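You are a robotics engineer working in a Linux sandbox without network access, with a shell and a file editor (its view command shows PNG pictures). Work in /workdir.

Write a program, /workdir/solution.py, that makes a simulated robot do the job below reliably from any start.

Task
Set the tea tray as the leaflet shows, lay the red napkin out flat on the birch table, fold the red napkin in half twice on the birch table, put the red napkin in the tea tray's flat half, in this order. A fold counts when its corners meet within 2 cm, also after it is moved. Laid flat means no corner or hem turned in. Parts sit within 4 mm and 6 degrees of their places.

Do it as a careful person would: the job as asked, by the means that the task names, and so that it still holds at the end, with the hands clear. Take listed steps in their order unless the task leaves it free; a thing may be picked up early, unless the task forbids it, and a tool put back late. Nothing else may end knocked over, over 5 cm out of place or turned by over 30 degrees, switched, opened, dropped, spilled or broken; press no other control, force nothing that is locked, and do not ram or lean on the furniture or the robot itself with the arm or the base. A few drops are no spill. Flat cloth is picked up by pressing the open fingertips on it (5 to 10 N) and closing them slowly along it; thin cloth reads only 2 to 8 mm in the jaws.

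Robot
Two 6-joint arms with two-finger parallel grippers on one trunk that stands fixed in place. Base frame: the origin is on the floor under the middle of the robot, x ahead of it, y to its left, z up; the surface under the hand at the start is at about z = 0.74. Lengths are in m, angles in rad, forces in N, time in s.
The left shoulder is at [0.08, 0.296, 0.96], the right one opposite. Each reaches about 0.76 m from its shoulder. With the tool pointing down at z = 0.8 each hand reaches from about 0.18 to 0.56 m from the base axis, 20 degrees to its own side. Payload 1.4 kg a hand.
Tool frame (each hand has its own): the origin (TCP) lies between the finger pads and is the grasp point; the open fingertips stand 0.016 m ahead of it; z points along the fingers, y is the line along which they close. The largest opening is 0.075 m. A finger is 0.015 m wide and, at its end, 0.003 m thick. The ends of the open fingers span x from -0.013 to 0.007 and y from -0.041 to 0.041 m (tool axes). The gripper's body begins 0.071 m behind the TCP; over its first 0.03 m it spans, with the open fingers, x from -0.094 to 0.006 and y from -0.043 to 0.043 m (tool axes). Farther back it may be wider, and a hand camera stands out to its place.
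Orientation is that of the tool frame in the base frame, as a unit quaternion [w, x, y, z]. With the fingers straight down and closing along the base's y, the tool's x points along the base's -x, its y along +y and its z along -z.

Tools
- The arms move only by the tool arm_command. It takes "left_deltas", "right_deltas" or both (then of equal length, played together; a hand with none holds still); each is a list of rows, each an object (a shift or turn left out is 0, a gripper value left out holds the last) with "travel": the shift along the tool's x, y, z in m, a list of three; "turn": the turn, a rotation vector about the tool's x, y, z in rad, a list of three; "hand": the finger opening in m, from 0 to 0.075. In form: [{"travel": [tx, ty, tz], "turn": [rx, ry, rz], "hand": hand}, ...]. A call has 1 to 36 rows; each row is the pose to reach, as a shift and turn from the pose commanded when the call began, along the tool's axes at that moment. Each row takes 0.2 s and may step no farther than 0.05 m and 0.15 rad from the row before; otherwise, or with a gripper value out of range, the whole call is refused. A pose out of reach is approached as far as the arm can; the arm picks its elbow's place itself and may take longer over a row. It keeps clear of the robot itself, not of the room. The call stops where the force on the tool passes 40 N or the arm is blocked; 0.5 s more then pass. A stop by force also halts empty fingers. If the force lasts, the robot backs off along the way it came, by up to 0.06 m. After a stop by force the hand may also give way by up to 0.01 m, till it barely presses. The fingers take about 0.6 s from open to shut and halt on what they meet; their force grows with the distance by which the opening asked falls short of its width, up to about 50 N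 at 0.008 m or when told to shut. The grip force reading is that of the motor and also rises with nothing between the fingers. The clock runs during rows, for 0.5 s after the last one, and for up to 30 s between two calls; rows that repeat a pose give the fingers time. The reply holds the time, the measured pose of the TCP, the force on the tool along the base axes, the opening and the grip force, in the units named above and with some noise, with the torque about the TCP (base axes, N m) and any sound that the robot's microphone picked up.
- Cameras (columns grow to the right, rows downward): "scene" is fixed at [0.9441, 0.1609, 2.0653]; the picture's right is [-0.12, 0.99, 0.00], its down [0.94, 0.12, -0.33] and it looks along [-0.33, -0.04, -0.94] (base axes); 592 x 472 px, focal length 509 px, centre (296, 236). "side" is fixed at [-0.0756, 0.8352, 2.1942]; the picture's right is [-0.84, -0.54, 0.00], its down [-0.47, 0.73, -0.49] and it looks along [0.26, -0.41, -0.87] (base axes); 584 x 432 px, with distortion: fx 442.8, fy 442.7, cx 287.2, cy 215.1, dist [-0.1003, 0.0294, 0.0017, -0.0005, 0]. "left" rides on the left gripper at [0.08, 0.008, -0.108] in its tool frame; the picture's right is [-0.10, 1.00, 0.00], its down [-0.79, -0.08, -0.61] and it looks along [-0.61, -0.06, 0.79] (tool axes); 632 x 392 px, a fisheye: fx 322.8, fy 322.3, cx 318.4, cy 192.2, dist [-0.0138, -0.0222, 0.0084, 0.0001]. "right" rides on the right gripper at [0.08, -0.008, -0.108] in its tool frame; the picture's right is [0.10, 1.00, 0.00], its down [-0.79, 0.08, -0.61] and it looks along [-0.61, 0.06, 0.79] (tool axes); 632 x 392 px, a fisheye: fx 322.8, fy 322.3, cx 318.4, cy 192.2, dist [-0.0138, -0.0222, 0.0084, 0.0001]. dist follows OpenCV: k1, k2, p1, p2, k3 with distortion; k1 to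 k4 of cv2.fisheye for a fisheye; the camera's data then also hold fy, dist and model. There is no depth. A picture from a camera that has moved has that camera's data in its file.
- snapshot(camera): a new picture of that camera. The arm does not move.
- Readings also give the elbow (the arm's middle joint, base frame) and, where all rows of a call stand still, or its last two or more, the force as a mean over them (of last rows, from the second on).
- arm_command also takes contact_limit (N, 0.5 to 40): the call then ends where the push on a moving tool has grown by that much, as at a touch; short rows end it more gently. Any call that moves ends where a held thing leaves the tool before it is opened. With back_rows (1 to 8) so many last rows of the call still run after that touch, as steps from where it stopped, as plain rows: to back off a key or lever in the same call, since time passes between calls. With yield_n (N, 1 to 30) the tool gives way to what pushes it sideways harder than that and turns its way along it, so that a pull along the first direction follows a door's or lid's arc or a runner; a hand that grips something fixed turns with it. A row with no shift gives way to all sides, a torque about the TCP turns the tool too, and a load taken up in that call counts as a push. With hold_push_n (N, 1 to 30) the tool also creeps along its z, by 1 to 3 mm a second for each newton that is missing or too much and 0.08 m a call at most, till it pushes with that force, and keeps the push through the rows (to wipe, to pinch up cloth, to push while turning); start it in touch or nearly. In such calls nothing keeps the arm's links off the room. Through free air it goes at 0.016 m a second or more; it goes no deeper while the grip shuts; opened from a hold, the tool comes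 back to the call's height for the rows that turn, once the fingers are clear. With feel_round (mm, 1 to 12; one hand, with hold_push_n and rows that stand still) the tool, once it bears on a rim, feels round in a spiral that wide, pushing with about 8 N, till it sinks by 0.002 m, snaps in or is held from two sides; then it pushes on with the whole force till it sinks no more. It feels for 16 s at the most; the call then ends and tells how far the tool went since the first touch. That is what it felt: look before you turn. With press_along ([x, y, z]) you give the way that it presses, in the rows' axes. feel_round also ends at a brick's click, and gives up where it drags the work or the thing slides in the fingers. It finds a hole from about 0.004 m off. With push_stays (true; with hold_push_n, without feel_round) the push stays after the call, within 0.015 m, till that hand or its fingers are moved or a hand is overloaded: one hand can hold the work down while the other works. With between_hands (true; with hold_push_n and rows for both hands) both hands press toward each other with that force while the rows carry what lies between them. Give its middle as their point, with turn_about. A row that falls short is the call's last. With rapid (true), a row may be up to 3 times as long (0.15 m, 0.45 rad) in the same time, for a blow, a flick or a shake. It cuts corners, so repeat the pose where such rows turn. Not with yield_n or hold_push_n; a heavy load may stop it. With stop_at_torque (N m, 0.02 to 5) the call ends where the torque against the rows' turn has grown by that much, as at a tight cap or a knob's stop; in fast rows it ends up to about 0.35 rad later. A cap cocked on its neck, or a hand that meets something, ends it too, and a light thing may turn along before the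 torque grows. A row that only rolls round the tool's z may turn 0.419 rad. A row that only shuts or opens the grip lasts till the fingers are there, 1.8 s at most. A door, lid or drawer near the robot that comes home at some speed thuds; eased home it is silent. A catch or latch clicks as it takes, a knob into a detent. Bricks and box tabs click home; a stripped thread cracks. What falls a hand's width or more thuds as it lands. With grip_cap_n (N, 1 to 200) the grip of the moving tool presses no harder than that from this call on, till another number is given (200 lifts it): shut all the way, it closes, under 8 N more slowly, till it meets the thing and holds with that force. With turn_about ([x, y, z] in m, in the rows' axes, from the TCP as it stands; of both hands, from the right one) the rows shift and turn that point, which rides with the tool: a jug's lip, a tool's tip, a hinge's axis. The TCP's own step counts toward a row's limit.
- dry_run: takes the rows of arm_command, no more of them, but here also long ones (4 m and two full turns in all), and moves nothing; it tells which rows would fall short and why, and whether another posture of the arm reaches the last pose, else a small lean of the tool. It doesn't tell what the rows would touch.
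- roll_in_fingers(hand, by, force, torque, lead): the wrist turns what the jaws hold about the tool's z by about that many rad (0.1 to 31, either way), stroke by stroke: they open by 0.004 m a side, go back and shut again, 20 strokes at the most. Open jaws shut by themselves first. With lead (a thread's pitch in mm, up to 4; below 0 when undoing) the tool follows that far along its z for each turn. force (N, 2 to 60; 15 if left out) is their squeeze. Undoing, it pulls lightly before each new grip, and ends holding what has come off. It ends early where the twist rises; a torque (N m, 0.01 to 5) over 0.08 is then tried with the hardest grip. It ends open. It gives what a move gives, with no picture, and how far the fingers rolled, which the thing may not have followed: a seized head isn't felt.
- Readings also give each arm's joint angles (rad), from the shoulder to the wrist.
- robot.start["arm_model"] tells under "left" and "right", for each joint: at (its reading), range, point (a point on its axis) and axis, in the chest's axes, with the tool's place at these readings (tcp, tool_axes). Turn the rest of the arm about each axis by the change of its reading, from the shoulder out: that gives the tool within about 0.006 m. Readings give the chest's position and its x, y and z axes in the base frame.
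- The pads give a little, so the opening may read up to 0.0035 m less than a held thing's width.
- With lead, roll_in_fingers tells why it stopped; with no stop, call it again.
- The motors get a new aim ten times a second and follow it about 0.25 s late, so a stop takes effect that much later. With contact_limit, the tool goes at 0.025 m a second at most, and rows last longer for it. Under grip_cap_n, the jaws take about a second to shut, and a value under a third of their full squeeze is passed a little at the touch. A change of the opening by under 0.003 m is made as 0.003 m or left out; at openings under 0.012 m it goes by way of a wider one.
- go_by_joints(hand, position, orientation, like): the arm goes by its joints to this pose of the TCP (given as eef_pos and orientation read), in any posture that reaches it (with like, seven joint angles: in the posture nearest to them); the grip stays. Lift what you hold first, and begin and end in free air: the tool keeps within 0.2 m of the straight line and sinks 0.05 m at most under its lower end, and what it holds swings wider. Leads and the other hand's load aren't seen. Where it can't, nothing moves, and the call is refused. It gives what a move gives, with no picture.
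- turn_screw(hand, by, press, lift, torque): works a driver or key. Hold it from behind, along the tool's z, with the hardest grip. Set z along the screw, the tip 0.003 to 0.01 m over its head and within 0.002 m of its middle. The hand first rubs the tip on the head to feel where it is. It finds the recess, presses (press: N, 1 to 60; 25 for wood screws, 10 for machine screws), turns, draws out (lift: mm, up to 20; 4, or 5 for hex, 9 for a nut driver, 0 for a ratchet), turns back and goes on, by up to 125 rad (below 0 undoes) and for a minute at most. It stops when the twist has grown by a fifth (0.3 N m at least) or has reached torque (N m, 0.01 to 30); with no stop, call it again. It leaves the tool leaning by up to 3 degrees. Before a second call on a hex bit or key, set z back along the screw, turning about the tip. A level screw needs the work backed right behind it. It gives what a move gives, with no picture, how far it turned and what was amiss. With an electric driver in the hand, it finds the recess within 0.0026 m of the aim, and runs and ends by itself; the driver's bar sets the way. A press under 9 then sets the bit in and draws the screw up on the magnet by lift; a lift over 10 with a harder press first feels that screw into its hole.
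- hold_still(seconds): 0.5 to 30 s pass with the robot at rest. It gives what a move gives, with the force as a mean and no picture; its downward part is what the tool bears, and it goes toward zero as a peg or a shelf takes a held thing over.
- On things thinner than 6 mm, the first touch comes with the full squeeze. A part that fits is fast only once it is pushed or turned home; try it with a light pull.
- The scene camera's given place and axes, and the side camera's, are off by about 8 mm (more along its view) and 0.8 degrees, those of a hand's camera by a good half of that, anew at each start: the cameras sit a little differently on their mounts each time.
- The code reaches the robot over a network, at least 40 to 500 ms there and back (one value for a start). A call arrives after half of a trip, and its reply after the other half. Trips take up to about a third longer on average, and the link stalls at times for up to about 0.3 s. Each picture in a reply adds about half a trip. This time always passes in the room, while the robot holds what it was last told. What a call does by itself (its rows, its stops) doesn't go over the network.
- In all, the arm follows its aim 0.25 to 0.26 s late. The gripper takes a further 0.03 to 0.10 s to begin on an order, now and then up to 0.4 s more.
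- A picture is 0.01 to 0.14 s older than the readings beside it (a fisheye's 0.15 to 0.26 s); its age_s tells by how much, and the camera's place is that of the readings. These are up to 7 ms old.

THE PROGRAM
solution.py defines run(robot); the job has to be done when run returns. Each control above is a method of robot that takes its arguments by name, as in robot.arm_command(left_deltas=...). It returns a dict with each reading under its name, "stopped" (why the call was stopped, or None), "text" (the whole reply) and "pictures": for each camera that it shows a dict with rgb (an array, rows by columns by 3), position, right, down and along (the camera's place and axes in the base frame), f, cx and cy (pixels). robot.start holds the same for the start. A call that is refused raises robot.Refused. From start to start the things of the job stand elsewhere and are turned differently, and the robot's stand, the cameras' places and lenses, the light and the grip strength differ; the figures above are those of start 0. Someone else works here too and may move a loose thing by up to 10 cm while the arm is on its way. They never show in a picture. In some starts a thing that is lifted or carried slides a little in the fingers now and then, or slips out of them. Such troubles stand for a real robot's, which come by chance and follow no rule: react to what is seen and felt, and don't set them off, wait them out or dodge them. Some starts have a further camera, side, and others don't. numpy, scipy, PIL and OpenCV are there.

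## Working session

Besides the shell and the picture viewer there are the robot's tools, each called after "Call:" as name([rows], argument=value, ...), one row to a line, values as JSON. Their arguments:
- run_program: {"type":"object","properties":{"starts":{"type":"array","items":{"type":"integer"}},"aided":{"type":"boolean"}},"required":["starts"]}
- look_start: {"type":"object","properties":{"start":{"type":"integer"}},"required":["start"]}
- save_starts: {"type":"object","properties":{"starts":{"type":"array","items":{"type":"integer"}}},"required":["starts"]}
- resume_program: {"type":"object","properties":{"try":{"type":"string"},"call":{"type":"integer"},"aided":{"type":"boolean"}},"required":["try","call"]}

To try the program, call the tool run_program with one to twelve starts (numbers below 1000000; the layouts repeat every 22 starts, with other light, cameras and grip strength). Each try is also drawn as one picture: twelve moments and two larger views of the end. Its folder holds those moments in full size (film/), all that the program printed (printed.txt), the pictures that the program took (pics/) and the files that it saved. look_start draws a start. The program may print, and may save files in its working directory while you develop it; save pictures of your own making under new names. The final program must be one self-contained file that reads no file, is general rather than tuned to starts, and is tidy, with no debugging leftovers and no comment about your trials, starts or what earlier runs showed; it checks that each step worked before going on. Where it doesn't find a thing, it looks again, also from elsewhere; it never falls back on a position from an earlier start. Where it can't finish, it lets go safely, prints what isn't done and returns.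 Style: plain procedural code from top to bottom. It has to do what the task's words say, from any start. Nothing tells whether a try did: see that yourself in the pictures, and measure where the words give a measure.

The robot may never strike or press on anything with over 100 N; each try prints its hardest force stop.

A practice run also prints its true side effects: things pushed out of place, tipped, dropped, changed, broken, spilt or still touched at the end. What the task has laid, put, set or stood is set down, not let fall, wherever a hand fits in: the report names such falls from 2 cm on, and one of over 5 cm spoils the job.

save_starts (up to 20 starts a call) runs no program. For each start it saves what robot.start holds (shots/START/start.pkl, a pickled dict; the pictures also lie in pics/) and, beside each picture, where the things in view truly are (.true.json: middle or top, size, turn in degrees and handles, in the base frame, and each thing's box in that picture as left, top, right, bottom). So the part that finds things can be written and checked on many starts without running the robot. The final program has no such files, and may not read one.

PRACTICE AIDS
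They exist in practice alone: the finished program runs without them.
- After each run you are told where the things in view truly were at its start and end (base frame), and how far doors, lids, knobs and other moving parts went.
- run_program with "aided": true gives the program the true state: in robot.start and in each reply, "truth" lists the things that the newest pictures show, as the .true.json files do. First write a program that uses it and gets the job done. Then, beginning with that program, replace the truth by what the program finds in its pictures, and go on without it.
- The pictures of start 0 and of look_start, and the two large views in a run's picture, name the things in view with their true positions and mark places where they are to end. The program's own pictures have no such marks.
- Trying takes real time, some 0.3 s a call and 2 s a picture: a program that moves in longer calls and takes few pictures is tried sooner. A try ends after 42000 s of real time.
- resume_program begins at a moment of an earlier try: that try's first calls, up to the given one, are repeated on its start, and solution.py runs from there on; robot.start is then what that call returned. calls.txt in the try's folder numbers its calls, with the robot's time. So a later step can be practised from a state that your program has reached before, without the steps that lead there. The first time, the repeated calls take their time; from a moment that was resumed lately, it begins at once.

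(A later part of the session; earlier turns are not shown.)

```bash
cd /workdir && cat src/f_hands.py
```

```text
# ---------------------------------------------------------------- planning moves with cloth

PINCH = 0.055                              # the opening from which a pleat is taken up
STROKE = 0.004                             # the opening with which cloth is stroked
STIFFNESS = np.array([340, 350, 350, 35, 18, 12])       # of the joints, in N m per rad
GIVE = 0.00015                             # of the links, in m per N


def fingertips(spot, azimuth, lean, level=0.0):
    """The tool's pose when its fingertips are `level` over a spot of the table."""
    axes = tool(azimuth, lean)
    return pose((spot[0], spot[1], TABLE_Z + level) - axes @ (np.clip(0.04 * lean, -0.006, 0.007), 0, TIP), axes)


TURNS, LEANS = (values.ravel() * DEG for values in np.meshgrid(np.arange(0, 360, 15), np.r_[-30:41:10, 48]))
SLIDING = 2 * np.maximum(np.abs(LEANS) - 12 * DEG, 0) ** 2       # the fault of fingers that slide as they press
BODY_POINTS = np.vstack([HAND_POINTS[HAND_POINTS[:, 2] < -0.02], box_corners((-0.08, -0.005), (-0.035, 0.035), (-0.2,))])
# Balls (x, y, z, radius) that hold a hand and its camera.
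HAND_BALLS = np.vstack([(-0.003, 0, 0.002, 0.016), (-0.012, 0, -0.025, 0.025), (-0.028, 0, -0.052, 0.033),
                        np.c_[box_corners((-0.022, -0.066), (-0.018, 0.018), (-0.095,)), [0.032] * 4],
                        (-0.044, 0, -0.13, 0.045), (0.025, 0, -0.12, 0.015), (0.05, 0, -0.12, 0.015), (0.088, 0, -0.118, 0.025)])


def arm_balls(w, hand, frames):
    """Balls that hold an arm from its elbow on, for each of many tool poses: their middles and radii."""
    arm = w["arms"][hand]
    swing, lift, elbow, bend = solve_joints(arm, frames).T[:4, :, None]
    out, pitch = np.c_[toward(arm["signs"][0] * swing[:, 0]), 0 * swing], bend + lift + elbow - np.pi / 2
    wrist = at_each(frames, arm["wrist"][None])[:, 0]
    knuckle = wrist - arm["link"] * (np.cos(pitch) * out - np.sin(pitch) * UP)
    elbow = (arm["base"] + arm["shoulder"][0] * out + arm["shoulder"][2] * UP
             + arm["upper"] * (np.sin(lift) * out + np.cos(lift) * UP))
    links = np.concatenate([np.linspace(elbow, knuckle, 6, axis=1), np.linspace(wrist, knuckle, 2, False, axis=1)], 1)
    return np.concatenate([links, at_each(frames, HAND_BALLS[:, :3])], 1), np.r_[[0.048] * 8, HAND_BALLS[:, 3]]


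def apart_marks(w, frames):
    """Marks for how far the arms keep apart, with each of the left one's tool poses and each of the right one's."""
    (left, radii), (right, _) = (arm_balls(w, hand, np.array(frames[hand])) for hand in HANDS)
    gaps = cdist(left.reshape(-1, 3), right.reshape(-1, 3)).reshape(len(left), len(radii), len(right), len(radii))
    return ((gaps - radii).min(3) - radii[:, None]).min(1) / 0.025 - 0.7


def pose_marks(w, hand, frames):
    """Marks for tool poses: 1 where the arm is well within its range and clear of things, below 0 where it isn't."""
    points = at_each(frames, BODY_POINTS)
    x, y, z = np.moveaxis(apply(inverse(on_table(w["places"]["table"])), points), -1, 0)
    leaflet, bench = np.max([-x, -0.18 - y, z - 0.28], 0).min(-1), np.maximum(y + TABLE[1] + 0.08, z - 0.2).min(-1)
    gaps = np.min([clearance(w, points), plate_clearance(points), leaflet, bench], 0)
    return np.minimum(np.minimum(joint_room(w, hand, frames) / 0.12, gaps / 0.012), 1)


TIP_POSES = np.array([fingertips((0, 0), turn + np.pi / 2, lean, -TABLE_Z) for turn, lean in zip(TURNS, LEANS)])


def tool_choices(w, hand, spot, closing=0.0, level=0.0, roll=(0, 0, 0), which=slice(None)):
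    """Poses with the fingertips on a spot, for each lean and each turn from a closing direction; and their marks."""
    frames = pose(np.r_[spot, TABLE_Z + level], rot(roll) @ rot(closing * UP)) @ TIP_POSES[which]
    return frames, pose_marks(w, hand, frames) - 0.3 * LEANS[which] ** 2


def stances(w, spots, closings, faults, level=0.0, roll=(0, 0, 0)):
    """The likeliest of each hand's tool choices, given their faults: indices, poses, and a mark for each pair.

    A hand with no spot stays where it is.
    """
    indices, frames, marks = {}, {}, {}
    for hand in HANDS:
        indices[hand], frames[hand], marks[hand] = np.zeros(1, int), aim(w, hand)[None], np.ones(1)
        if hand in spots:
            which = np.flatnonzero(faults[hand] < 1)
            poses, worth = tool_choices(w, hand, spots[hand], closings[hand], level, roll, which)
            best = np.argsort(faults[hand][which] - worth)[:max(1, min(40, np.sum(worth > 0)))]
            indices[hand], frames[hand], marks[hand] = which[best], poses[best], worth[best]
    return indices, frames, np.minimum(np.minimum.outer(marks["left"], marks["right"]), apart_marks(w, frames))


def reaching(w, hand, target):
    """A pose in the air, with the fingers pointed farther outward if the arm needs that."""
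    tip = apply(target, UP * TIP)
    axis = unit(np.cross(tip - w["arms"][hand]["base"], UP))
    pitches = np.arange(0, 80, 5) * DEG
    poses = np.tile(pose(-tip) @ target, (len(pitches), 1, 1))
    poses[:, :3] = Rotation.from_rotvec(pitches[:, None] * axis).as_matrix() @ poses[:, :3]
    poses[:, :3, 3] += tip
    return poses[(pose_marks(w, hand, poses) - 0.5 * pitches).argmax()]


def routes_of(w, starts, ends, turn, trail, steps):
    """Poses that take the hands from `starts` to `ends`, turning round each other by `turn`.

    A step is the share of the way, a shift along `trail` and a rise.
    """
    first, last = (np.mean([frame[:3, 3] for frame in frames.values()], 0) for frames in (starts, ends))
    return {hand: [starts[hand]] + [reaching(
        w, hand, pose(first + share * (last - first) + np.r_[ahead * trail, up], rot(share * turn * UP))
        @ between(pose(-first) @ starts[hand], inverse(pose(last, rot(turn * UP))) @ ends[hand], share))
        for share, ahead, up in steps] for hand in starts}


def route_mark(w, routes):
    """A mark for moving one or both hands through their lists of poses."""
    count = max(map(len, routes.values()))
    apart_mark = np.diag(apart_marks(w, {hand: routes.get(hand, [aim(w, hand)] * count) for hand in HANDS})).min()
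    return min(apart_mark, *(pose_marks(w, hand, np.array(route)).min() for hand, route in routes.items()))


def plan_carry(w, spots, closings, choices, strictness, level=0.008):
    """The best way to take cloth at `spots` (one per hand) and bring it to one of `choices`.

    A choice is its worth, the hands' spots and closing directions at the end, the cloth's turn, the direction in
    which it trails, the rotation vector by which the fingers are then tilted, and the steps of the route.
    `strictness` weighs the left and the right hand's keeping to their closing directions, not twisting the cloth,
    and not swinging it in its own plane. Returns a mark and the routes.
    """
    askew = {hand: weight * wrapped(TURNS, np.pi) ** 2 + SLIDING for hand, weight in zip(HANDS, strictness)}
    twisted = (strictness[2] * wrapped(TURNS - TURNS[:, None]) ** 2
               + strictness[3] * ((LEANS - LEANS[:, None]) * np.cos(TURNS)) ** 2)
    taken, firsts, taking = stances(w, spots, closings, askew)
    pairs = np.argwhere(taking > 0)
    best = (-np.inf, None)
    for worth, ends, directions, turn, trail, tilt, steps in sorted(choices, key=lambda choice: -choice[0]):
        if not len(pairs) or worth + taking.max() <= best[0]:
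            break
        faults = {hand: (hand in spots) * (askew[hand][:, None] + twisted)[taken[hand]] for hand in HANDS}
        laid, lasts, laying = stances(w, ends, directions, {hand: faults[hand].min(0) for hand in ends}, level, tilt)
        left, right = (faults[hand][:, laid[hand]][pairs[:, side]] for side, hand in enumerate(HANDS))
        worths = worth - (left[:, :, None] + right[:, None]) / 2
        hopes = worths + np.minimum(taking[taking > 0][:, None, None], np.where(laying > 0, laying, -np.inf))
        for _ in range(3):
            pair, *last = where = np.unravel_index(hopes.argmax(), hopes.shape)
            if hopes[where] <= best[0]:
                break
            routes = routes_of(w, *({hand: frames[hand][picks[HANDS.index(hand)]] for hand in spots}
                                    for frames, picks in ((firsts, pairs[pair]), (lasts, last))), turn, trail, steps)
            mark = route_mark(w, routes)
            if mark > 0 and min(hopes[where], worths[where] + mark) > best[0]:
                best = (min(hopes[where], worths[where] + mark), routes)
            alike = [abs(wrapped(TURNS[taken[hand][pairs[:, side]]] - TURNS[taken[hand][pairs[pair, side]]])) < 0.8
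                     for side, hand in enumerate(HANDS)]
            hopes[alike[0] & alike[1]] = -np.inf
    return best


def plan_slide(w, paths, closings=None):
    """The best routes for sliding fingertips through lists of spots on the table, and a mark for them.

    `closings` gives the direction in which the fingers are to close at each spot.
    """
    count, frames, marks = max(map(len, paths.values())), {}, {}
    faults = SLIDING / 2 + 0.1 * LEANS ** 2 + bool(closings) * wrapped(TURNS, np.pi) ** 2
    for hand in HANDS:
        frames[hand], marks[hand] = np.tile(aim(w, hand), (count, 1, 1, 1)), np.ones(1)
        if hand in paths:
            poses, worths = zip(*(tool_choices(w, hand, *stop) for stop in zip(paths[hand], closings or [0] * count)))
            worth = np.min(worths, 0)
            worth = np.where(worth > -0.1, 0.1 * worth + np.minimum(worth, 0.5) - faults, -np.inf)
            best = np.argsort(-worth)[:60]
            frames[hand], marks[hand] = np.array(poses)[:, best], worth[best]
    gaps = np.min([apart_marks(w, {hand: frames[hand][stop] for hand in HANDS}) for stop in range(count)], 0)
    pairs = np.minimum(np.where(gaps > 0, gaps, -np.inf), np.minimum.outer(*marks.values())) + 0.01 * np.add.outer(*marks.values())
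    picks = dict(zip(HANDS, np.unravel_index(pairs.argmax(), pairs.shape)))
    return pairs.max(), {hand: list(frames[hand][:, picks[hand]]) for hand in paths}


def go_high(w, targets, width, level=TRAVEL_Z):
    """Take hands to their poses by the high route: together, or one by one where they might meet. True if they are there."""
    for way in ((1, 0, 0), (0, 1, 0.5), (1, 1, 1), None):
        routes = {hand: high_route(w, hand, target, level) for hand, target in targets.items()}
        turns = [list(routes)]
        if len(routes) > 1:
            marks = np.minimum(apart_marks(w, {hand: [aim(w, hand)] + routes[hand] for hand in HANDS}), 2)
            orders = [np.diag(marks), np.r_[marks[:, 0], marks[-1]], np.r_[marks[0], marks[:, -1]]]
            turns = [turns, [["left"], ["right"]], [["right"], ["left"]]][np.argmax([order.mean() for order in orders])]
        if all([move_hands(w, {hand: routes[hand] for hand in turn}, grips={hand: width for hand in turn}, rest=1)
                for turn in turns]):
            return True
        for hand in targets if way else ():
            outward = np.multiply(way, (1, np.sign(w["arms"][hand]["base"][1]), 1))
            move(w, hand, shifted(aim(w, hand), 0.04 * outward), speed=0.08)
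    return False


# ---------------------------------------------------------------- handling cloth

def settle(w, hands=HANDS):
    come_to_rest(w)
    w["commanded"].update({hand: read_pose(w, hand) for hand in hands})


def tip_of(frame):
    return apply(frame, UP * TIP)


def has_cloth(w, hand):
    return 0.0009 < opening(w, hand) < 0.02


def cloth_shift(w, view, red, spot):
    """How far the cloth round a spot lies from where a map has it, as a picture shows it; also how well that fits."""
    xs, ys = map_axes(w)
    row, column = int((spot[0] - xs[0]) / CELL), int((spot[1] - ys[0]) / CELL)
    seen = np.pad(red_map(w, view), 100)[row + 60:row + 141, column + 60:column + 141]
    known = np.pad(red, 100)[row + 35:row + 166, column + 35:column + 166]
    fits = cv2.matchTemplate(known, seen, cv2.TM_CCORR) / max(1, np.abs(seen).sum())
    shifts = -grid((25 * CELL, CELL), (25 * CELL, CELL))
    best = np.argmax(fits.ravel() - np.linalg.norm(shifts, axis=1))
    return shifts[best], fits.ravel()[best]


def hover(w, targets, red, width, smooth=False):
    """Bring the fingertips over their poses on the cloth. Returns the poses as corrected by a look, or None if the
    cloth isn't as the map has it. A `smooth` napkin's outline tells each hand exactly where it is."""
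    if not go_high(w, {hand: shifted(target, 0.06 * UP) for hand, target in targets.items()}, width):
        return None
    come_to_rest(w)
    if smooth and has_moved(w, red):
        return None
    targets, hems = dict(targets), hems_of(napkin_outline(w, red))
    for hand, target in targets.items():
        view = look(w, hand, *[hems] * smooth)
        shift, fits = cloth_shift(w, view, red, tip_of(target))
        print("  cloth shift", hand, np.round(shift * 1000), round(float(fits), 2))  #DBG
        if fits < 0.7:
            return None
        targets[hand] = target if smooth else shifted(target, np.r_[shift, 0])
    for level in (0.025, 0.011)[:1 + smooth]:
        if not move_hands(w, {hand: [shifted(target, level * UP)] for hand, target in targets.items()}, 0.04):
            return None
        settle(w, targets)
    return targets


def has_moved(w, red):
    """Whether the napkin now shows where a map has none of it."""
    fresh = (red_map(w, take(w, w["fixed"][0])) > 0) & (cv2.dilate(red, np.ones((7, 7), np.uint8)) < 0)
    print("  fresh red", fresh.sum() * CELL ** 2 * 1e4)  #DBG
    return fresh.sum() * CELL ** 2 > 0.0008


def pressing(w, hand, frame, force):
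    """The pose to ask for so that fingertips that touch the table in a pose press straight down on it."""
    arm = w["arms"][hand]
    q = solve_joints(arm, frame)
    heights = np.array([tip_of(forward(arm, q + step)[0])[2] for step in 1e-4 * np.eye(7, 6)])
    bent = forward(arm, q - force * (heights[:6] - heights[6]) / 1e-4 / STIFFNESS)[0]
    return shifted(bent @ inverse(forward(arm, q)[0]) @ frame, -GIVE * force * UP)


def press(w, targets, force):
    """Press fingertips on the cloth, from just over it, both alike. Returns the poses in which they touch it."""
    touching, aims = dict(targets), dict(targets)
    print("  above", {hand[0]: np.round((tip_of(hand_pose(w, hand)) - tip_of(targets[hand])) * 1000, 1) for hand in targets})  #DBG
    for push in np.multiply(force, (0.5, 0.8, 1.1)):
        move_hands(w, {hand: [pressing(w, hand, frame, push)] for hand, frame in aims.items()}, 0.03, rest=2)
        for hand, frame in touching.items():
            now, tip = hand_pose(w, hand), tip_of(aims[hand])
            off = tip_of(now) - tip_of(frame)
            rise, levelling = (off[2] + GIVE * push) * UP, rot(0.7 * now[2, 1] * np.cross(UP, now[:3, 1]))
            touching[hand] = shifted(frame, rise)
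            aims[hand] = pose(tip + rise - off * (0.7, 0.7, 0), levelling) @ shifted(aims[hand], -tip)
        print("  press", {hand[0]: (np.round((tip_of(hand_pose(w, hand)) - tip_of(targets[hand])) * 1000, 1), w["reading"][hand + "_ft_force"][2], round(float(np.arcsin(hand_pose(w, hand)[2, 1]) / DEG), 1)) for hand in targets})  #DBG
    return touching


def pinch(w, targets, force):
    """Press open fingertips on the cloth and close them slowly along it. Returns each hand's pressing pose and its
    opening before."""
    touching = press(w, targets, force)
    pressed = {hand: (aim(w, hand), opening(w, hand)) for hand in targets}
    for share in np.r_[np.linspace(0, 1, 8)[1:], 1]:
        play(w, {hand: [frame] for hand, (frame, _) in pressed.items()},
             {hand: (1 - share) * width for hand, (_, width) in pressed.items()}, grip_cap_n=200)
    print("  pinch", {hand[0]: (opening(w, hand), np.round((tip_of(hand_pose(w, hand)) - tip_of(touching[hand])) * 1000, 1)) for hand in touching})  #DBG
    move_hands(w, {hand: [shifted(frame, 0.003 * UP)] for hand, frame in touching.items()}, 0.05)
    return pressed


def unpinch(w, pressed):
    """Let pleats go by opening the fingers while they press on them, which spreads them out again."""
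    pressed = {hand: pressed[hand] for hand in pressed if has_cloth(w, hand)}
    if pressed:
        shares = np.r_[0, np.linspace(0, 1, 8)]
        move_hands(w, {hand: [frame] for hand, (frame, _) in pressed.items()}, 0.03)
        play(w, {hand: [frame] * len(shares) for hand, (frame, _) in pressed.items()},
             {hand: shares * width for hand, (_, width) in pressed.items()})
        move_hands(w, {hand: [shifted(hand_pose(w, hand), 0.008 * UP)] for hand in pressed}, 0.05)


def withdraw(w, hands, width=0.02):
    """Open the fingers a little and draw them back from the cloth."""
    play(w, {hand: [aim(w, hand)] * 2 for hand in hands}, {hand: max(width, opening(w, hand)) for hand in hands})
    routes = {}
    for hand in hands:
        ways = unit(np.linspace(-aim(w, hand)[:3, 2], UP + (0.4, 0, 0), 6))
        frames = near_poses(aim(w, hand), 0.05 * ways)
        routes[hand] = [frames[np.argmax(np.minimum(pose_marks(w, hand, frames), 0.5) - 0.02 * np.arange(6))]]
    move_hands(w, routes, speed=0.06)
    settle(w, hands)


def let_down(w, hands, trail, width=0.04):
    """Let go of a crease: the finger on the side where the cloth trails stays, the other one moves away over the table."""
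    shares, paths = np.linspace(0, 1, 6)[1:], {}
    for hand in hands:
        closing = aim(w, hand)[:3, 1]
        away = np.r_[-np.sign(closing[:2] @ trail) * closing[:2], abs(closing[2])]
        paths[hand] = [shifted(aim(w, hand), share * width / 2 * away) for share in shares]
    play(w, paths, {hand: shares * width for hand in hands})
    withdraw(w, hands)


def take_cloth(w, red, routes, force, width=PINCH, smooth=False):
    """Pinch the cloth where the routes begin. True if each hand holds it; else it is left lying."""
    targets = hover(w, {hand: route[0] for hand, route in routes.items()}, red, width, smooth)
    if targets is None:
        return False
    pressed = pinch(w, targets, force)
    if holding(w, routes):
        return True
    unpinch(w, pressed)
    withdraw(w, list(routes))
    return False


def slide(w, red, options, closings=None):
    """Press fingertips on the cloth and slide it along the table. Of the `options`, each a list of spots per hand,
    an early one that is well within reach is taken. With `closings` the fingers are open. True if it was done."""
    plans = [plan_slide(w, paths, closings) for paths in options]
    mark, routes = plans[np.argmax([plan[0] - 0.03 * rank for rank, plan in enumerate(plans)])]
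    print("  slide", round(mark, 2), describe(routes), {h[0]: np.round(table_coords(w, [apply(p, UP * TIP)[:2] for p in r]), 2).tolist() for h, r in routes.items()})  #DBG
    width = OPEN if closings else STROKE
    targets = mark > -np.inf and hover(w, {hand: route[0] for hand, route in routes.items()}, red, width)
    if not targets or not move_hands(w, {hand: [shifted(targets[hand], 0.006 * UP)] for hand in routes}, 0.04):
        return False
    for hand, route in routes.items():
        lagging = route[:-1] + [shifted(route[-1], 0.01 * unit(route[-1][:3, 3] - route[-2][:3, 3]))]
        routes[hand] = [shifted(step, (aim(w, hand) - route[0])[:3, 3]) for step in lagging]
    length = sum(max(apart(*route[leg:leg + 2])[0] for route in routes.values()) for leg in range(len(lagging) - 1))
    paths = rows_along(routes, max(0.04, length / 5))
    done = play(w, {hand: routes[hand][:1] * 7 + path[:29] for hand, path in paths.items()}, hold_push_n=3)
    withdraw(w, list(routes), width)
    return done


def span(w, where):
    return np.subtract(*(apply(where(w, hand), UP * TIP) for hand in HANDS))


def pull_taut(w, routes, lag):
    """Part the hands till the cloth holds them back by `lag`; returns the routes, kept that far apart."""
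    settle(w)
    for _ in range(7):
        step = 0.007 * unit(span(w, aim))
        move_hands(w, {hand: [shifted(aim(w, hand), side * step)] for hand, side in zip(HANDS, (1, -1))}, 0.05, rest=3)
        if np.linalg.norm(span(w, aim)) - np.linalg.norm(span(w, hand_pose)) > lag or not holding(w, HANDS):
            break
    planned = np.subtract(*(apply(routes[hand][-1], UP * TIP) for hand in HANDS))
    step = (unit(planned) * np.linalg.norm(span(w, aim)) - planned) / 2
    print("  taut", _, np.round(np.linalg.norm([span(w, aim), span(w, hand_pose), planned], axis=1) * 1000))  #DBG
    return {hand: [shifted(frame, side * step) for frame in routes[hand]] for hand, side in zip(HANDS, (1, -1))}


def holding(w, hands):
    return all(has_cloth(w, hand) for hand in hands)


def carry(w, routes, speed, lag=0):
    """Follow routes with the cloth, pulling it taut at their highest step. True if it was held all the way.

    If it slips from one hand, the other still lays it down.
    """
    top = 1 + max(range(len(routes["left" if "left" in routes else "right"])),
                  key=lambda index: round(min(apply(route[index], UP * TIP)[2] for route in routes.values()), 2) + index * 1e-4)
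    done = move_hands(w, {hand: route[1:top] for hand, route in routes.items()}, speed, rest=2)
    routes = {hand: route[top:] for hand, route in routes.items()}
    if lag and holding(w, routes):
        routes = pull_taut(w, routes, lag)
    shot(w, "hang", list(routes))  #DBG
    for _ in range(3):
        if move_hands(w, routes, 0.8 * speed, rest=2):
            return done and holding(w, routes)
        done, routes = False, {hand: route[-1:] for hand, route in routes.items()}
    return False
```

```bash
cd /workdir && cat src/g_lay.py src/e_cloth.py
```

```text
# ---------------------------------------------------------------- laying the napkin flat

MIDDLE = -0.295                            # the napkin is worked on this far from the table's middle line
LAYING = [(0.1, 0, 0.05), (0.4, 0.115, 0.16), (0.7, 0.23, 0.23), (1, 0.355, 0.255), (1, 0.275, 0.18), (1, 0.195, 0.1),
          (1, 0.12, 0.06), (1, 0.057, 0.048), (1, 0, 0)]


def table_spot(w, ahead, aside):
    """A spot given by its distance from the table's near edge and from its middle line."""
    return apply(on_table(w["places"]["table"]), (ahead - TABLE[0], aside, 0))[:2]


def table_coords(w, spots):
    """The distances of spots from the table's near edge and from its middle line."""
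    return turned(np.asarray(spots) - w["places"]["table"][:2], -w["places"]["table"][2]) + (TABLE[0], 0)


def rim_of(middle, angle, halves):
    """Points round a rectangle."""
    points = grid((1, 0.25), (1, 0.25))
    return middle + turned(points[np.abs(points).max(1) == 1] * halves, angle)


def free_room(w, spots):
    """How far some spots keep from the tray, the drying board and the leaflet; and from the table's edges."""
    tray, board, table = (turned(spots - w["places"][name][:2], -w["places"][name][2]) for name in ("tray", "board", "table"))
    things = [np.max(np.abs(tray) - TRAY, -1), np.max(np.abs(board) - BOARD, -1), np.max((0, -0.18) - table, -1)]
    return np.min(things), np.min(np.array(TABLE) - np.abs(table))


def crease_spots(middle, across, reach):
    """The hands' spots on a line: the left hand's to the left, as seen along the direction `across`."""
    return {hand: middle + side * reach * toward(across + np.pi / 2) for hand, side in zip(HANDS, (1, -1))}


def taking_mark(w, spots, closing):
    """How well the hands can pinch the cloth at their spots, closing in a direction."""
    askew = {hand: (hand in spots) * (30 * wrapped(TURNS, np.pi) ** 2 + SLIDING) for hand in HANDS}
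    which, _, marks = stances(w, spots, {hand: closing for hand in spots}, askew)
    return np.max(marks - np.add.outer(*(askew[hand][which[hand]] for hand in HANDS)) / 2)


def tipped(trail, angle):
    """The rotation vector that tilts fingers which point down toward a direction."""
    return angle * np.cross(np.r_[toward(trail), 0], UP)


def plan_lay(w, spots, closings):
    """The best way to hang the napkin up by spots on two opposite hems, whichever hand takes which, and to draw it over
    the table toward the near edge: a mark and the routes."""
    plans, ahead = [], w["places"]["table"][2]
    for hands in (HANDS, HANDS[::-1]):
        taken = dict(zip(hands, spots))
        turn = wrapped(ahead - bearing(taken["left"] - taken["right"]) + np.pi / 2)
        choices = [(-0.3 * (hands != HANDS) - 3 * abs(aside) - 0.3 * abs(tip_over),
                    crease_spots(table_spot(w, -0.012, MIDDLE + aside), ahead, SIDE / 2 - 0.015),
                    {hand: ahead for hand in HANDS}, turn, toward(ahead), tipped(ahead, tip_over), LAYING)
                   for aside, tip_over in grid((0.02, 0.02), (30 * DEG, 15 * DEG))]
        plans.append(plan_carry(w, taken, dict(zip(hands, closings)), choices, (4, 4, 1, 0.5), 0.032))
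    return max(plans, key=lambda plan: plan[0])


def lay_by_hem(w, red, routes):
    """Hang the napkin up and draw it down onto the table; and if enough of it lies there to hold the rest, on over the
    near edge, so that the end beyond the fingers falls open. False if it couldn't be taken."""
    if not take_cloth(w, red, routes, 7):
        return False
    along = unit(routes["left"][-1][:3, 3] - routes["right"][-1][:3, 3])
    slack = {hand: route[:1] + [shifted(step, -0.02 * side * along) for step in route[1:-1]]
             for (hand, route), side in zip(sorted(routes.items()), (1, -1))}
    held = carry(w, slack, 0.15, 0.014)
    rows = map_axes(w)[0] > table_spot(w, 0.13, MIDDLE)[0]
    lying = np.sum(red_map(w, take(w, w["fixed"][0]))[rows] > 0) * CELL ** 2 / SIDE
    print("  lying", held, round(lying * 1000))  #DBG
    share = np.clip((lying - 0.045) / 0.04, 0.15, 1) if held else 0.15
    ends = {hand: shifted(route[-1], (aim(w, hand) - route[-2])[:3, 3] + (1 - share) * (route[-2] - route[-1])[:3, 3] * (1, 1, 0))
            for hand, route in routes.items()}
    move_hands(w, {hand: [between(aim(w, hand), shifted(end, 0.025 * UP), 0.8), end] for hand, end in ends.items()}, 0.08, rest=2)
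    shot(w, "laid", HANDS)  #DBG
    withdraw(w, HANDS, 0.03)
    return True


def full_square(outline):
    """The corners that the napkin would have if all of its outline that isn't turned in stayed where it is."""
    def corners_of(x):
        return x[:2] + np.array([(0, 0), (1, 0), (1, 1), (0, 1)]) @ toward(x[2:]) * SIDE

    def misfit(x):
        gaps = beyond(corners_of(x), outline) / 0.003
        return np.r_[np.where(gaps > 0, gaps / 2, np.tanh(gaps / 2)), (x[3] - x[2] - np.pi / 2) / DEG / 2]

    corners = four_corners(outline)
    starts = [np.r_[corner, angle, angle + np.pi / 2] for corner, side in zip(corners, bearing(sides_of(corners)))
              for angle in (side, side - 8 * DEG)]
    return corners_of(min((least_squares(misfit, start, max_nfev=30) for start in starts), key=lambda found: found.cost).x)


def is_flat(outline, curled=False):
    """Whether an outline is that of the whole napkin: four full, straight hems that end in sharp corners, or in
    `curled` ones, which stand up a little and so look blunt."""
    corners = four_corners(outline)
    sharp = corner_marks(outline)[0][(tips_of(outline)[:, None] + np.arange(-4, 5)) % len(outline)].max(1)
    return (max(cdist(corners, outline).min(1).max(), np.abs(beyond(corners, outline)).max()) < 0.0135 + 0.002 * curled
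            and (curled or sharp.min() > 0.16) and np.linalg.norm(sides_of(corners), axis=1).min() > SIDE - 0.011)


def far_side_is_flat(outline):
    """Whether the side of an outline that is farthest from the robot is a full, straight hem with square corners."""
    corners = four_corners(outline)
    corners = np.roll(corners, -np.argmax((corners + sides_of(corners) / 2)[:, 0]), 0)
    sides, points = sides_of(corners), outline[beyond(corners[:2], outline) < 0.08]
    return (np.linalg.norm(sides[0]) > SIDE - 0.016 and cdist(corners[:2], outline).min(1).max() < 0.018
            and np.abs(beyond(corners, points)).max() < 0.016 and np.abs(unit(sides[[1, 3]]) @ unit(sides[0])).max() < 0.2)


def near_side(w, outline):
    """The left and the right end of the side that is nearest to the robot."""
    points = full_square(outline) if area_of(outline) > 0.75 * SIDE ** 2 else outline
    ahead, aside = table_coords(w, points).T
    return np.array([points[np.argmax(side * aside - 1.2 * ahead)] for side in (1, -1)])


def spread(w, red, outline):
    """Draw a heap out by the near corner on its roomier side."""
    marks, inward = corner_marks(outline)
    ahead, aside = table_coords(w, outline).T
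    side = np.sign(MIDDLE - aside.mean())
    corner = max(likely_corners(outline), key=lambda index: marks[index] + 8 * (side * aside[index] - ahead[index]))
    path = [outline[corner] + 0.028 * toward(inward[corner]), table_spot(w, 0.075, MIDDLE - 0.025 + 0.17 * side)]
    slide(w, red, [{hand: path} for hand in HANDS])


def push_over_edge(w, red, outline, depth, back):
    """With a hand near each side, `depth` behind the near hem, stretch the napkin and slide that hem over the table's
    edge, where what is turned under falls open. With `back`, draw it up again."""
    ends, options = near_side(w, outline), []
    along = unit(ends[0] - ends[1])
    behind, aside = cross(outline - ends.mean(0), along), (outline - ends.mean(0)) @ along
    for depth in depth - np.array([0, 0.02, 0.04]):
        gaps = np.abs(behind - min(depth, 0.7 * behind.max()))
        sides = aside[gaps < gaps.min() + 0.004]
        sides = np.array([sides.max() - 0.04, sides.min() + 0.04])
        stretch = np.clip(0.12 - (sides[0] - sides[1]) / 2, 0.005, 0.03)
        options.append({hand: [ends.mean(0) + side * along + depth * turned(along, -np.pi / 2)]
                        + [table_spot(w, ahead, MIDDLE + side + sign * stretch) for ahead in [0.03] + back * [depth + 0.04]]
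                        for hand, side, sign in zip(HANDS, sides, (1, -1))})
    return slide(w, red, options)


def draw_up(w, red, outline, dip):
    """Take the napkin near its far side, let `dip` of its length down over the table's edge, and draw it up again."""
    ahead, aside = table_coords(w, outline).T
    far = ahead[np.abs(aside - aside.mean()) < 0.045]
    far, corners = far[far > far.mean()].min(), four_corners(outline)
    askew = wrapped(bearing(sides_of(corners)[np.argmax((corners + sides_of(corners) / 2)[:, 0])]), np.pi / 2)
    askew *= area_of(outline) > 0.7 * SIDE ** 2
    paths = [[table_spot(w, far - inset, aside.mean()), table_spot(w, max(0.04, min(far, SIDE - dip if dip else far) - inset), aside.mean()),
              table_spot(w, min(SIDE + 0.03, far + 0.115) - inset, MIDDLE + 0.02)] for inset in (0.055, 0.08, 0.105)]
    slide(w, red, [{"right": path} for path in paths], [np.pi / 2 + askew, np.pi / 2, np.pi / 2])


def lay_by_best_hem(w, red, outline, hems, inset):
    """Lay the napkin by one of `hems`, each a mark and two indices of its outline. False if none could be taken.

    The fingers take the hems on either side of it, clear of the corners, whose tips would stay bent.
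    """
    best = (-np.inf, None)
    for mark, first, second in hems[:4]:
        stretches = outline[(np.array([[first], [second]]) + np.outer((-1, 1), np.arange(12, 39))) % len(outline)]
        closings = bearing(stretches[:, -1] - stretches[:, 0])
        worth, routes = plan_lay(w, stretches.mean(1) + inset * toward(closings + (-np.pi / 2, np.pi / 2)), closings)
        print("  hem", round(mark, 2), np.round(table_coords(w, outline[[first, second]]), 2).tolist(), round(worth, 2), routes and describe(routes))  #DBG
        if routes:
            best = max(best, (max(worth, -1) + 4 * mark, routes), key=lambda plan: plan[0])
    return bool(best[1]) and lay_by_hem(w, red, best[1])


def shift_napkin(w, red, outline, middle, turn):
    """Slide the napkin till its middle is at a spot, and turn it, with a hand on each side."""
    corners = four_corners(outline)
    centre, way = corners.mean(0), middle - corners.mean(0)
    side = np.argmax(sides_of(corners)[:, 1])
    along = sides_of(corners)[side] / 2 - 0.04 * unit(sides_of(corners)[side])
    lead = np.clip(cross(unit(along), way) / 0.15, -0.3, 0.3) * sides_of(corners)[(side + 1) % 4]
    slide(w, red, [{hand: [centre + spot, middle + turned(spot, turn)]
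                    for hand, spot in zip(HANDS, (lead + share * along, lead - share * along))} for share in (1, 0.7)])


def shake_out(w, red, spot):
    """Lift the napkin by its top layer at a spot, so that its folds fall open, and draw it down again."""
    trails = w["places"]["table"][2] + np.array([-45, 45]) * DEG
    choices = [(0, table_spot(w, 0.09, MIDDLE - 0.15 * np.sin(trail)), trail) for trail in trails]
    steps = [(0.1, 0, 0.05), (0.5, 0.12, 0.2), (1, 0.24, 0.3), (1, 0.12, 0.15), (1, 0, 0)]
    _, routes = max((plan_carry(w, {hand: spot}, {hand: 0}, [(worth, {hand: end}, {hand: 0}, 0, toward(trail), 0 * UP, steps)
                                                             for worth, end, trail in choices], (0, 0, 0.3, 0.05), 0.015)
                     for hand in HANDS), key=lambda plan: plan[0])
    print("  shake", round(_, 2), routes and describe(routes))  #DBG
    if routes and take_cloth(w, red, routes, 6):
        carry(w, routes, 0.15)
        withdraw(w, list(routes), 0.03)


def lay_flat(w):
    """Lay the napkin out till it is flat. Returns its map and its outline."""
    done = []
    for _ in range(24):
        red, outline = see_napkin(w)
        area = area_of(outline) / SIDE ** 2
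        since = done[len(done) - done[::-1].index("lay"):] if "lay" in done else done
        overhangs, far_side_flat = table_coords(w, outline)[:, 0].min() < 0.004, area > 0.6 and far_side_is_flat(outline)
        shot(w, "flat", w["fixed"][:1]); checkpoint(w, "flat%d" % _); corners = four_corners(outline)  #DBG
        print("FLAT", done[-1:], round(area, 3), np.round(np.linalg.norm(sides_of(corners), axis=1) * 1000), np.round(cdist(corners, outline).min(1) * 1000), round(np.abs(beyond(corners, outline)).max() * 1000), "far flat", far_side_flat)  #DBG
        if not overhangs and is_flat(outline, done.count("dip") > 2):
            return red, outline
        if done[-1:] == ["push"] or done[-1:] == ["lay"] and far_side_flat:
            draw_up(w, red, outline, 0.12 + 0.035 * since.count("dip"))
            done.append("dip")
        elif overhangs and done[-1:] != ["spread"] and done[-3:] != ["draw"] * 3:
            draw_up(w, red, outline, 0)
            done.append("draw")
        elif area < 0.42 and "spread" not in since[-2:]:
            spread(w, red, outline)
            done.append("spread")
        elif far_side_flat and since.count("push") < 2:
            push_over_edge(w, red, outline, 0.085, False)
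            done.append("push")
        elif done[-1:] in (["comb"], ["draw"], ["dip"]):
            laid = lay_by_best_hem(w, red, outline, likely_hems(outline), 0.015 + 0.006 * ("miss" in since))
            done.append("lay" if laid else "miss")
        else:
            push_over_edge(w, red, outline, 0.12, True)
            done.append("comb")
    raise RuntimeError("the napkin could not be laid flat")


# ---------------------------------------------------------------- seeing the napkin

CELL = 0.002                               # of the map on which the napkin is drawn, and between points of its outline
SIDE = 0.31                                # of the napkin


def map_axes(w):
    table = w["places"]["table"]
    return table[0] + np.arange(-0.48, 0.3, CELL), table[1] + np.arange(-0.68, 0.4, CELL)


def red_map(w, view, level=0.002):
    """A map of the table from a picture: 1 where it shows the napkin, -1 where something else, 0 where nothing."""
    tint = top_view(view, tints(w, view), *map_axes(w), level)
    shows = top_view(view, view["free"], *map_axes(w), level) > 0.99
    (xs, ys), (x, y, z) = map_axes(w), view["pose"][:3, 3]
    shows &= np.hypot(xs[:, None] - x, ys - y) < 2.5 * (z - TABLE_Z)
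    shows &= (np.abs(xs - w["places"]["table"][0]) < TABLE[0] + 0.02)[:, None] & (ys > w["places"]["table"][1] - TABLE[1] - 0.02)
    return shows * np.where((tint[..., 0] > 0.27) & (tint[..., 1] > -0.08), 1, -1).astype(np.float32)


def smoothed(ring_of_points, reach):
    weights = np.hanning(2 * reach + 3)[1:-1]
    return sum(np.roll(ring_of_points, by - reach, 0) * weight for by, weight in enumerate(weights / weights.sum()))


def evenly_spaced(points):
    along = np.r_[0, np.cumsum(np.linalg.norm(np.diff(points, axis=0), axis=1))]
    return np.transpose([np.interp(np.arange(0, along[-1], CELL), along, values) for values in points.T])


def napkin_outline(w, red):
    """Evenly spaced points round the largest red patch of a map, anticlockwise."""
    patches = cv2.morphologyEx(np.uint8(red > 0), cv2.MORPH_OPEN, np.ones((2, 2), np.uint8), anchor=(0, 0))
    patches = np.roll(patches, (1, 1), (0, 1))
    cells = max(cv2.findContours(patches, cv2.RETR_EXTERNAL, cv2.CHAIN_APPROX_NONE)[0], key=cv2.contourArea)[:, 0]
    xs, ys = map_axes(w)
    return evenly_spaced(smoothed(np.c_[xs[cells[:, 1]], ys[cells[:, 0]]], 2))


def cross(a, b):
    return a[..., 0] * b[..., 1] - a[..., 1] * b[..., 0]


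def bearing(v):
    return np.arctan2(v[..., 1], v[..., 0])


def toward(angle):
    return np.stack([np.cos(angle), np.sin(angle)], -1)


def wrapped(angle, period=2 * np.pi):
    return (angle + period / 2) % period - period / 2


def area_of(outline):
    return cross(outline, np.roll(outline, -1, 0)).sum() / 2


def corner_marks(outline):
    """How much each point of an outline looks like a corner of the napkin (0 to 1), and the way inward from it."""
    marks = 1
    for reach, angle, leeway in ((7, 100, 30), (14, 95, 28), (24, 92, 30)):
        ahead, behind = (unit(np.roll(outline, by, 0) - outline) for by in (-reach, reach))
        inside = (bearing(behind) - bearing(ahead)) % (2 * np.pi)
        marks = marks / (1 + ((inside / DEG - angle) / leeway) ** 2)
    return marks, bearing(ahead) + inside / 2


def likely_corners(outline):
    """The indices of an outline's most corner-like points."""
    marks = corner_marks(outline)[0]
    return np.flatnonzero((marks >= np.max([np.roll(marks, by) for by in range(-12, 13)], 0)) & (marks > 0.02))


def likely_hems(outline):
    """Pairs of likely corners with a whole hem between them, anticlockwise, as (mark, first, second); the best first."""
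    marks, hems = corner_marks(outline)[0], []
    for first in likely_corners(outline):
        for second in likely_corners(outline):
            hem = np.roll(outline, -first, 0)[:(second - first) % len(outline) + 1]
            length, span = len(hem) * CELL, np.linalg.norm(hem[-1] - hem[0])
            if 0.55 * SIDE < length < 1.15 * SIDE:
                notches = np.maximum(-wrapped(np.diff(bearing(np.diff(hem[::8], axis=0)))), 0).sum()
                doubt = ((length - 0.97 * SIDE) / 0.08) ** 2 + ((length - span) / 0.1) ** 2 + (notches / 0.7) ** 2
                doubt += 4 * (length < SIDE - 0.025 and area_of(outline) > 0.8 * SIDE ** 2)
                hems.append((np.sqrt(marks[first] * marks[second]) / (1 + doubt), first, second))
    return sorted(hems, reverse=True)


def turned(points, angle):
    return np.asarray(points) @ rot(angle * UP)[:2, :2].T


def sides_of(corners):
    return np.roll(corners, -1, 0) - corners


def beyond(corners, points):
    """How far points lie outside a polygon whose corners run anticlockwise (below 0: inside)."""
    return cross(points[:, None] - corners, unit(sides_of(corners))).max(1)


def four_corners(outline):
    """The corners of the four straight sides that fit an outline best, anticlockwise."""
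    corners = cv2.boxPoints(cv2.minAreaRect(np.float32(outline))).astype(float)
    corners = corners[::int(np.sign(area_of(corners)))]

    def misfit(x):
        return np.r_[beyond(x.reshape(4, 2), outline), 0.1 * (x - corners.ravel())]

    return least_squares(misfit, corners.ravel(), loss="cauchy", f_scale=0.002).x.reshape(4, 2)


def tips_of(outline):
    """The indices of a four-cornered outline's corners, anticlockwise."""
    corners = four_corners(outline)
    ways = unit(sides_of(corners))
    return (outline @ (np.roll(ways, 1, 0) - ways).T).argmax(0)


def side_middles(outline):
    """The middles of a four-cornered outline's sides, anticlockwise."""
    tips = tips_of(outline)
    return outline[(tips + (np.roll(tips, -1) - tips) % len(outline) // 2) % len(outline)]


def hems_of(outline):
    """A napkin's outline as edges to look for in pictures."""
    along = np.c_[unit(np.roll(outline, -2, 0) - np.roll(outline, 2, 0)), 0 * outline[:, 0]]
    return outline_of(np.c_[outline, 0 * outline[:, 0] + TABLE_Z + 0.002], along, np.cross(along, UP), (0, 0.7, 0.3))[::3]


def shows_napkin(red):
    """Whether a map holds a red patch that is large enough to be the napkin."""
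    areas = cv2.connectedComponentsWithStats(np.uint8(red > 0))[2][1:, cv2.CC_STAT_AREA]
    return areas.max(initial=0) * CELL ** 2 > 0.08 * SIDE ** 2


def see_napkin(w):
    """The map of the napkin and its outline, seen with the hands out of the way, or else by their cameras."""
    park(w)
    red = red_map(w, take(w, w["fixed"][0]))
    if not shows_napkin(red):
        for hand, targets in calibration_poses(w).items():
            for target in targets:
                travel(w, hand, target)
                red = np.sign(2 * red_map(w, look(w, hand)) + red)
            park(w, [hand])
    if not shows_napkin(red):
        raise RuntimeError("the napkin is nowhere to be seen on the table")
    return red, napkin_outline(w, red)
```

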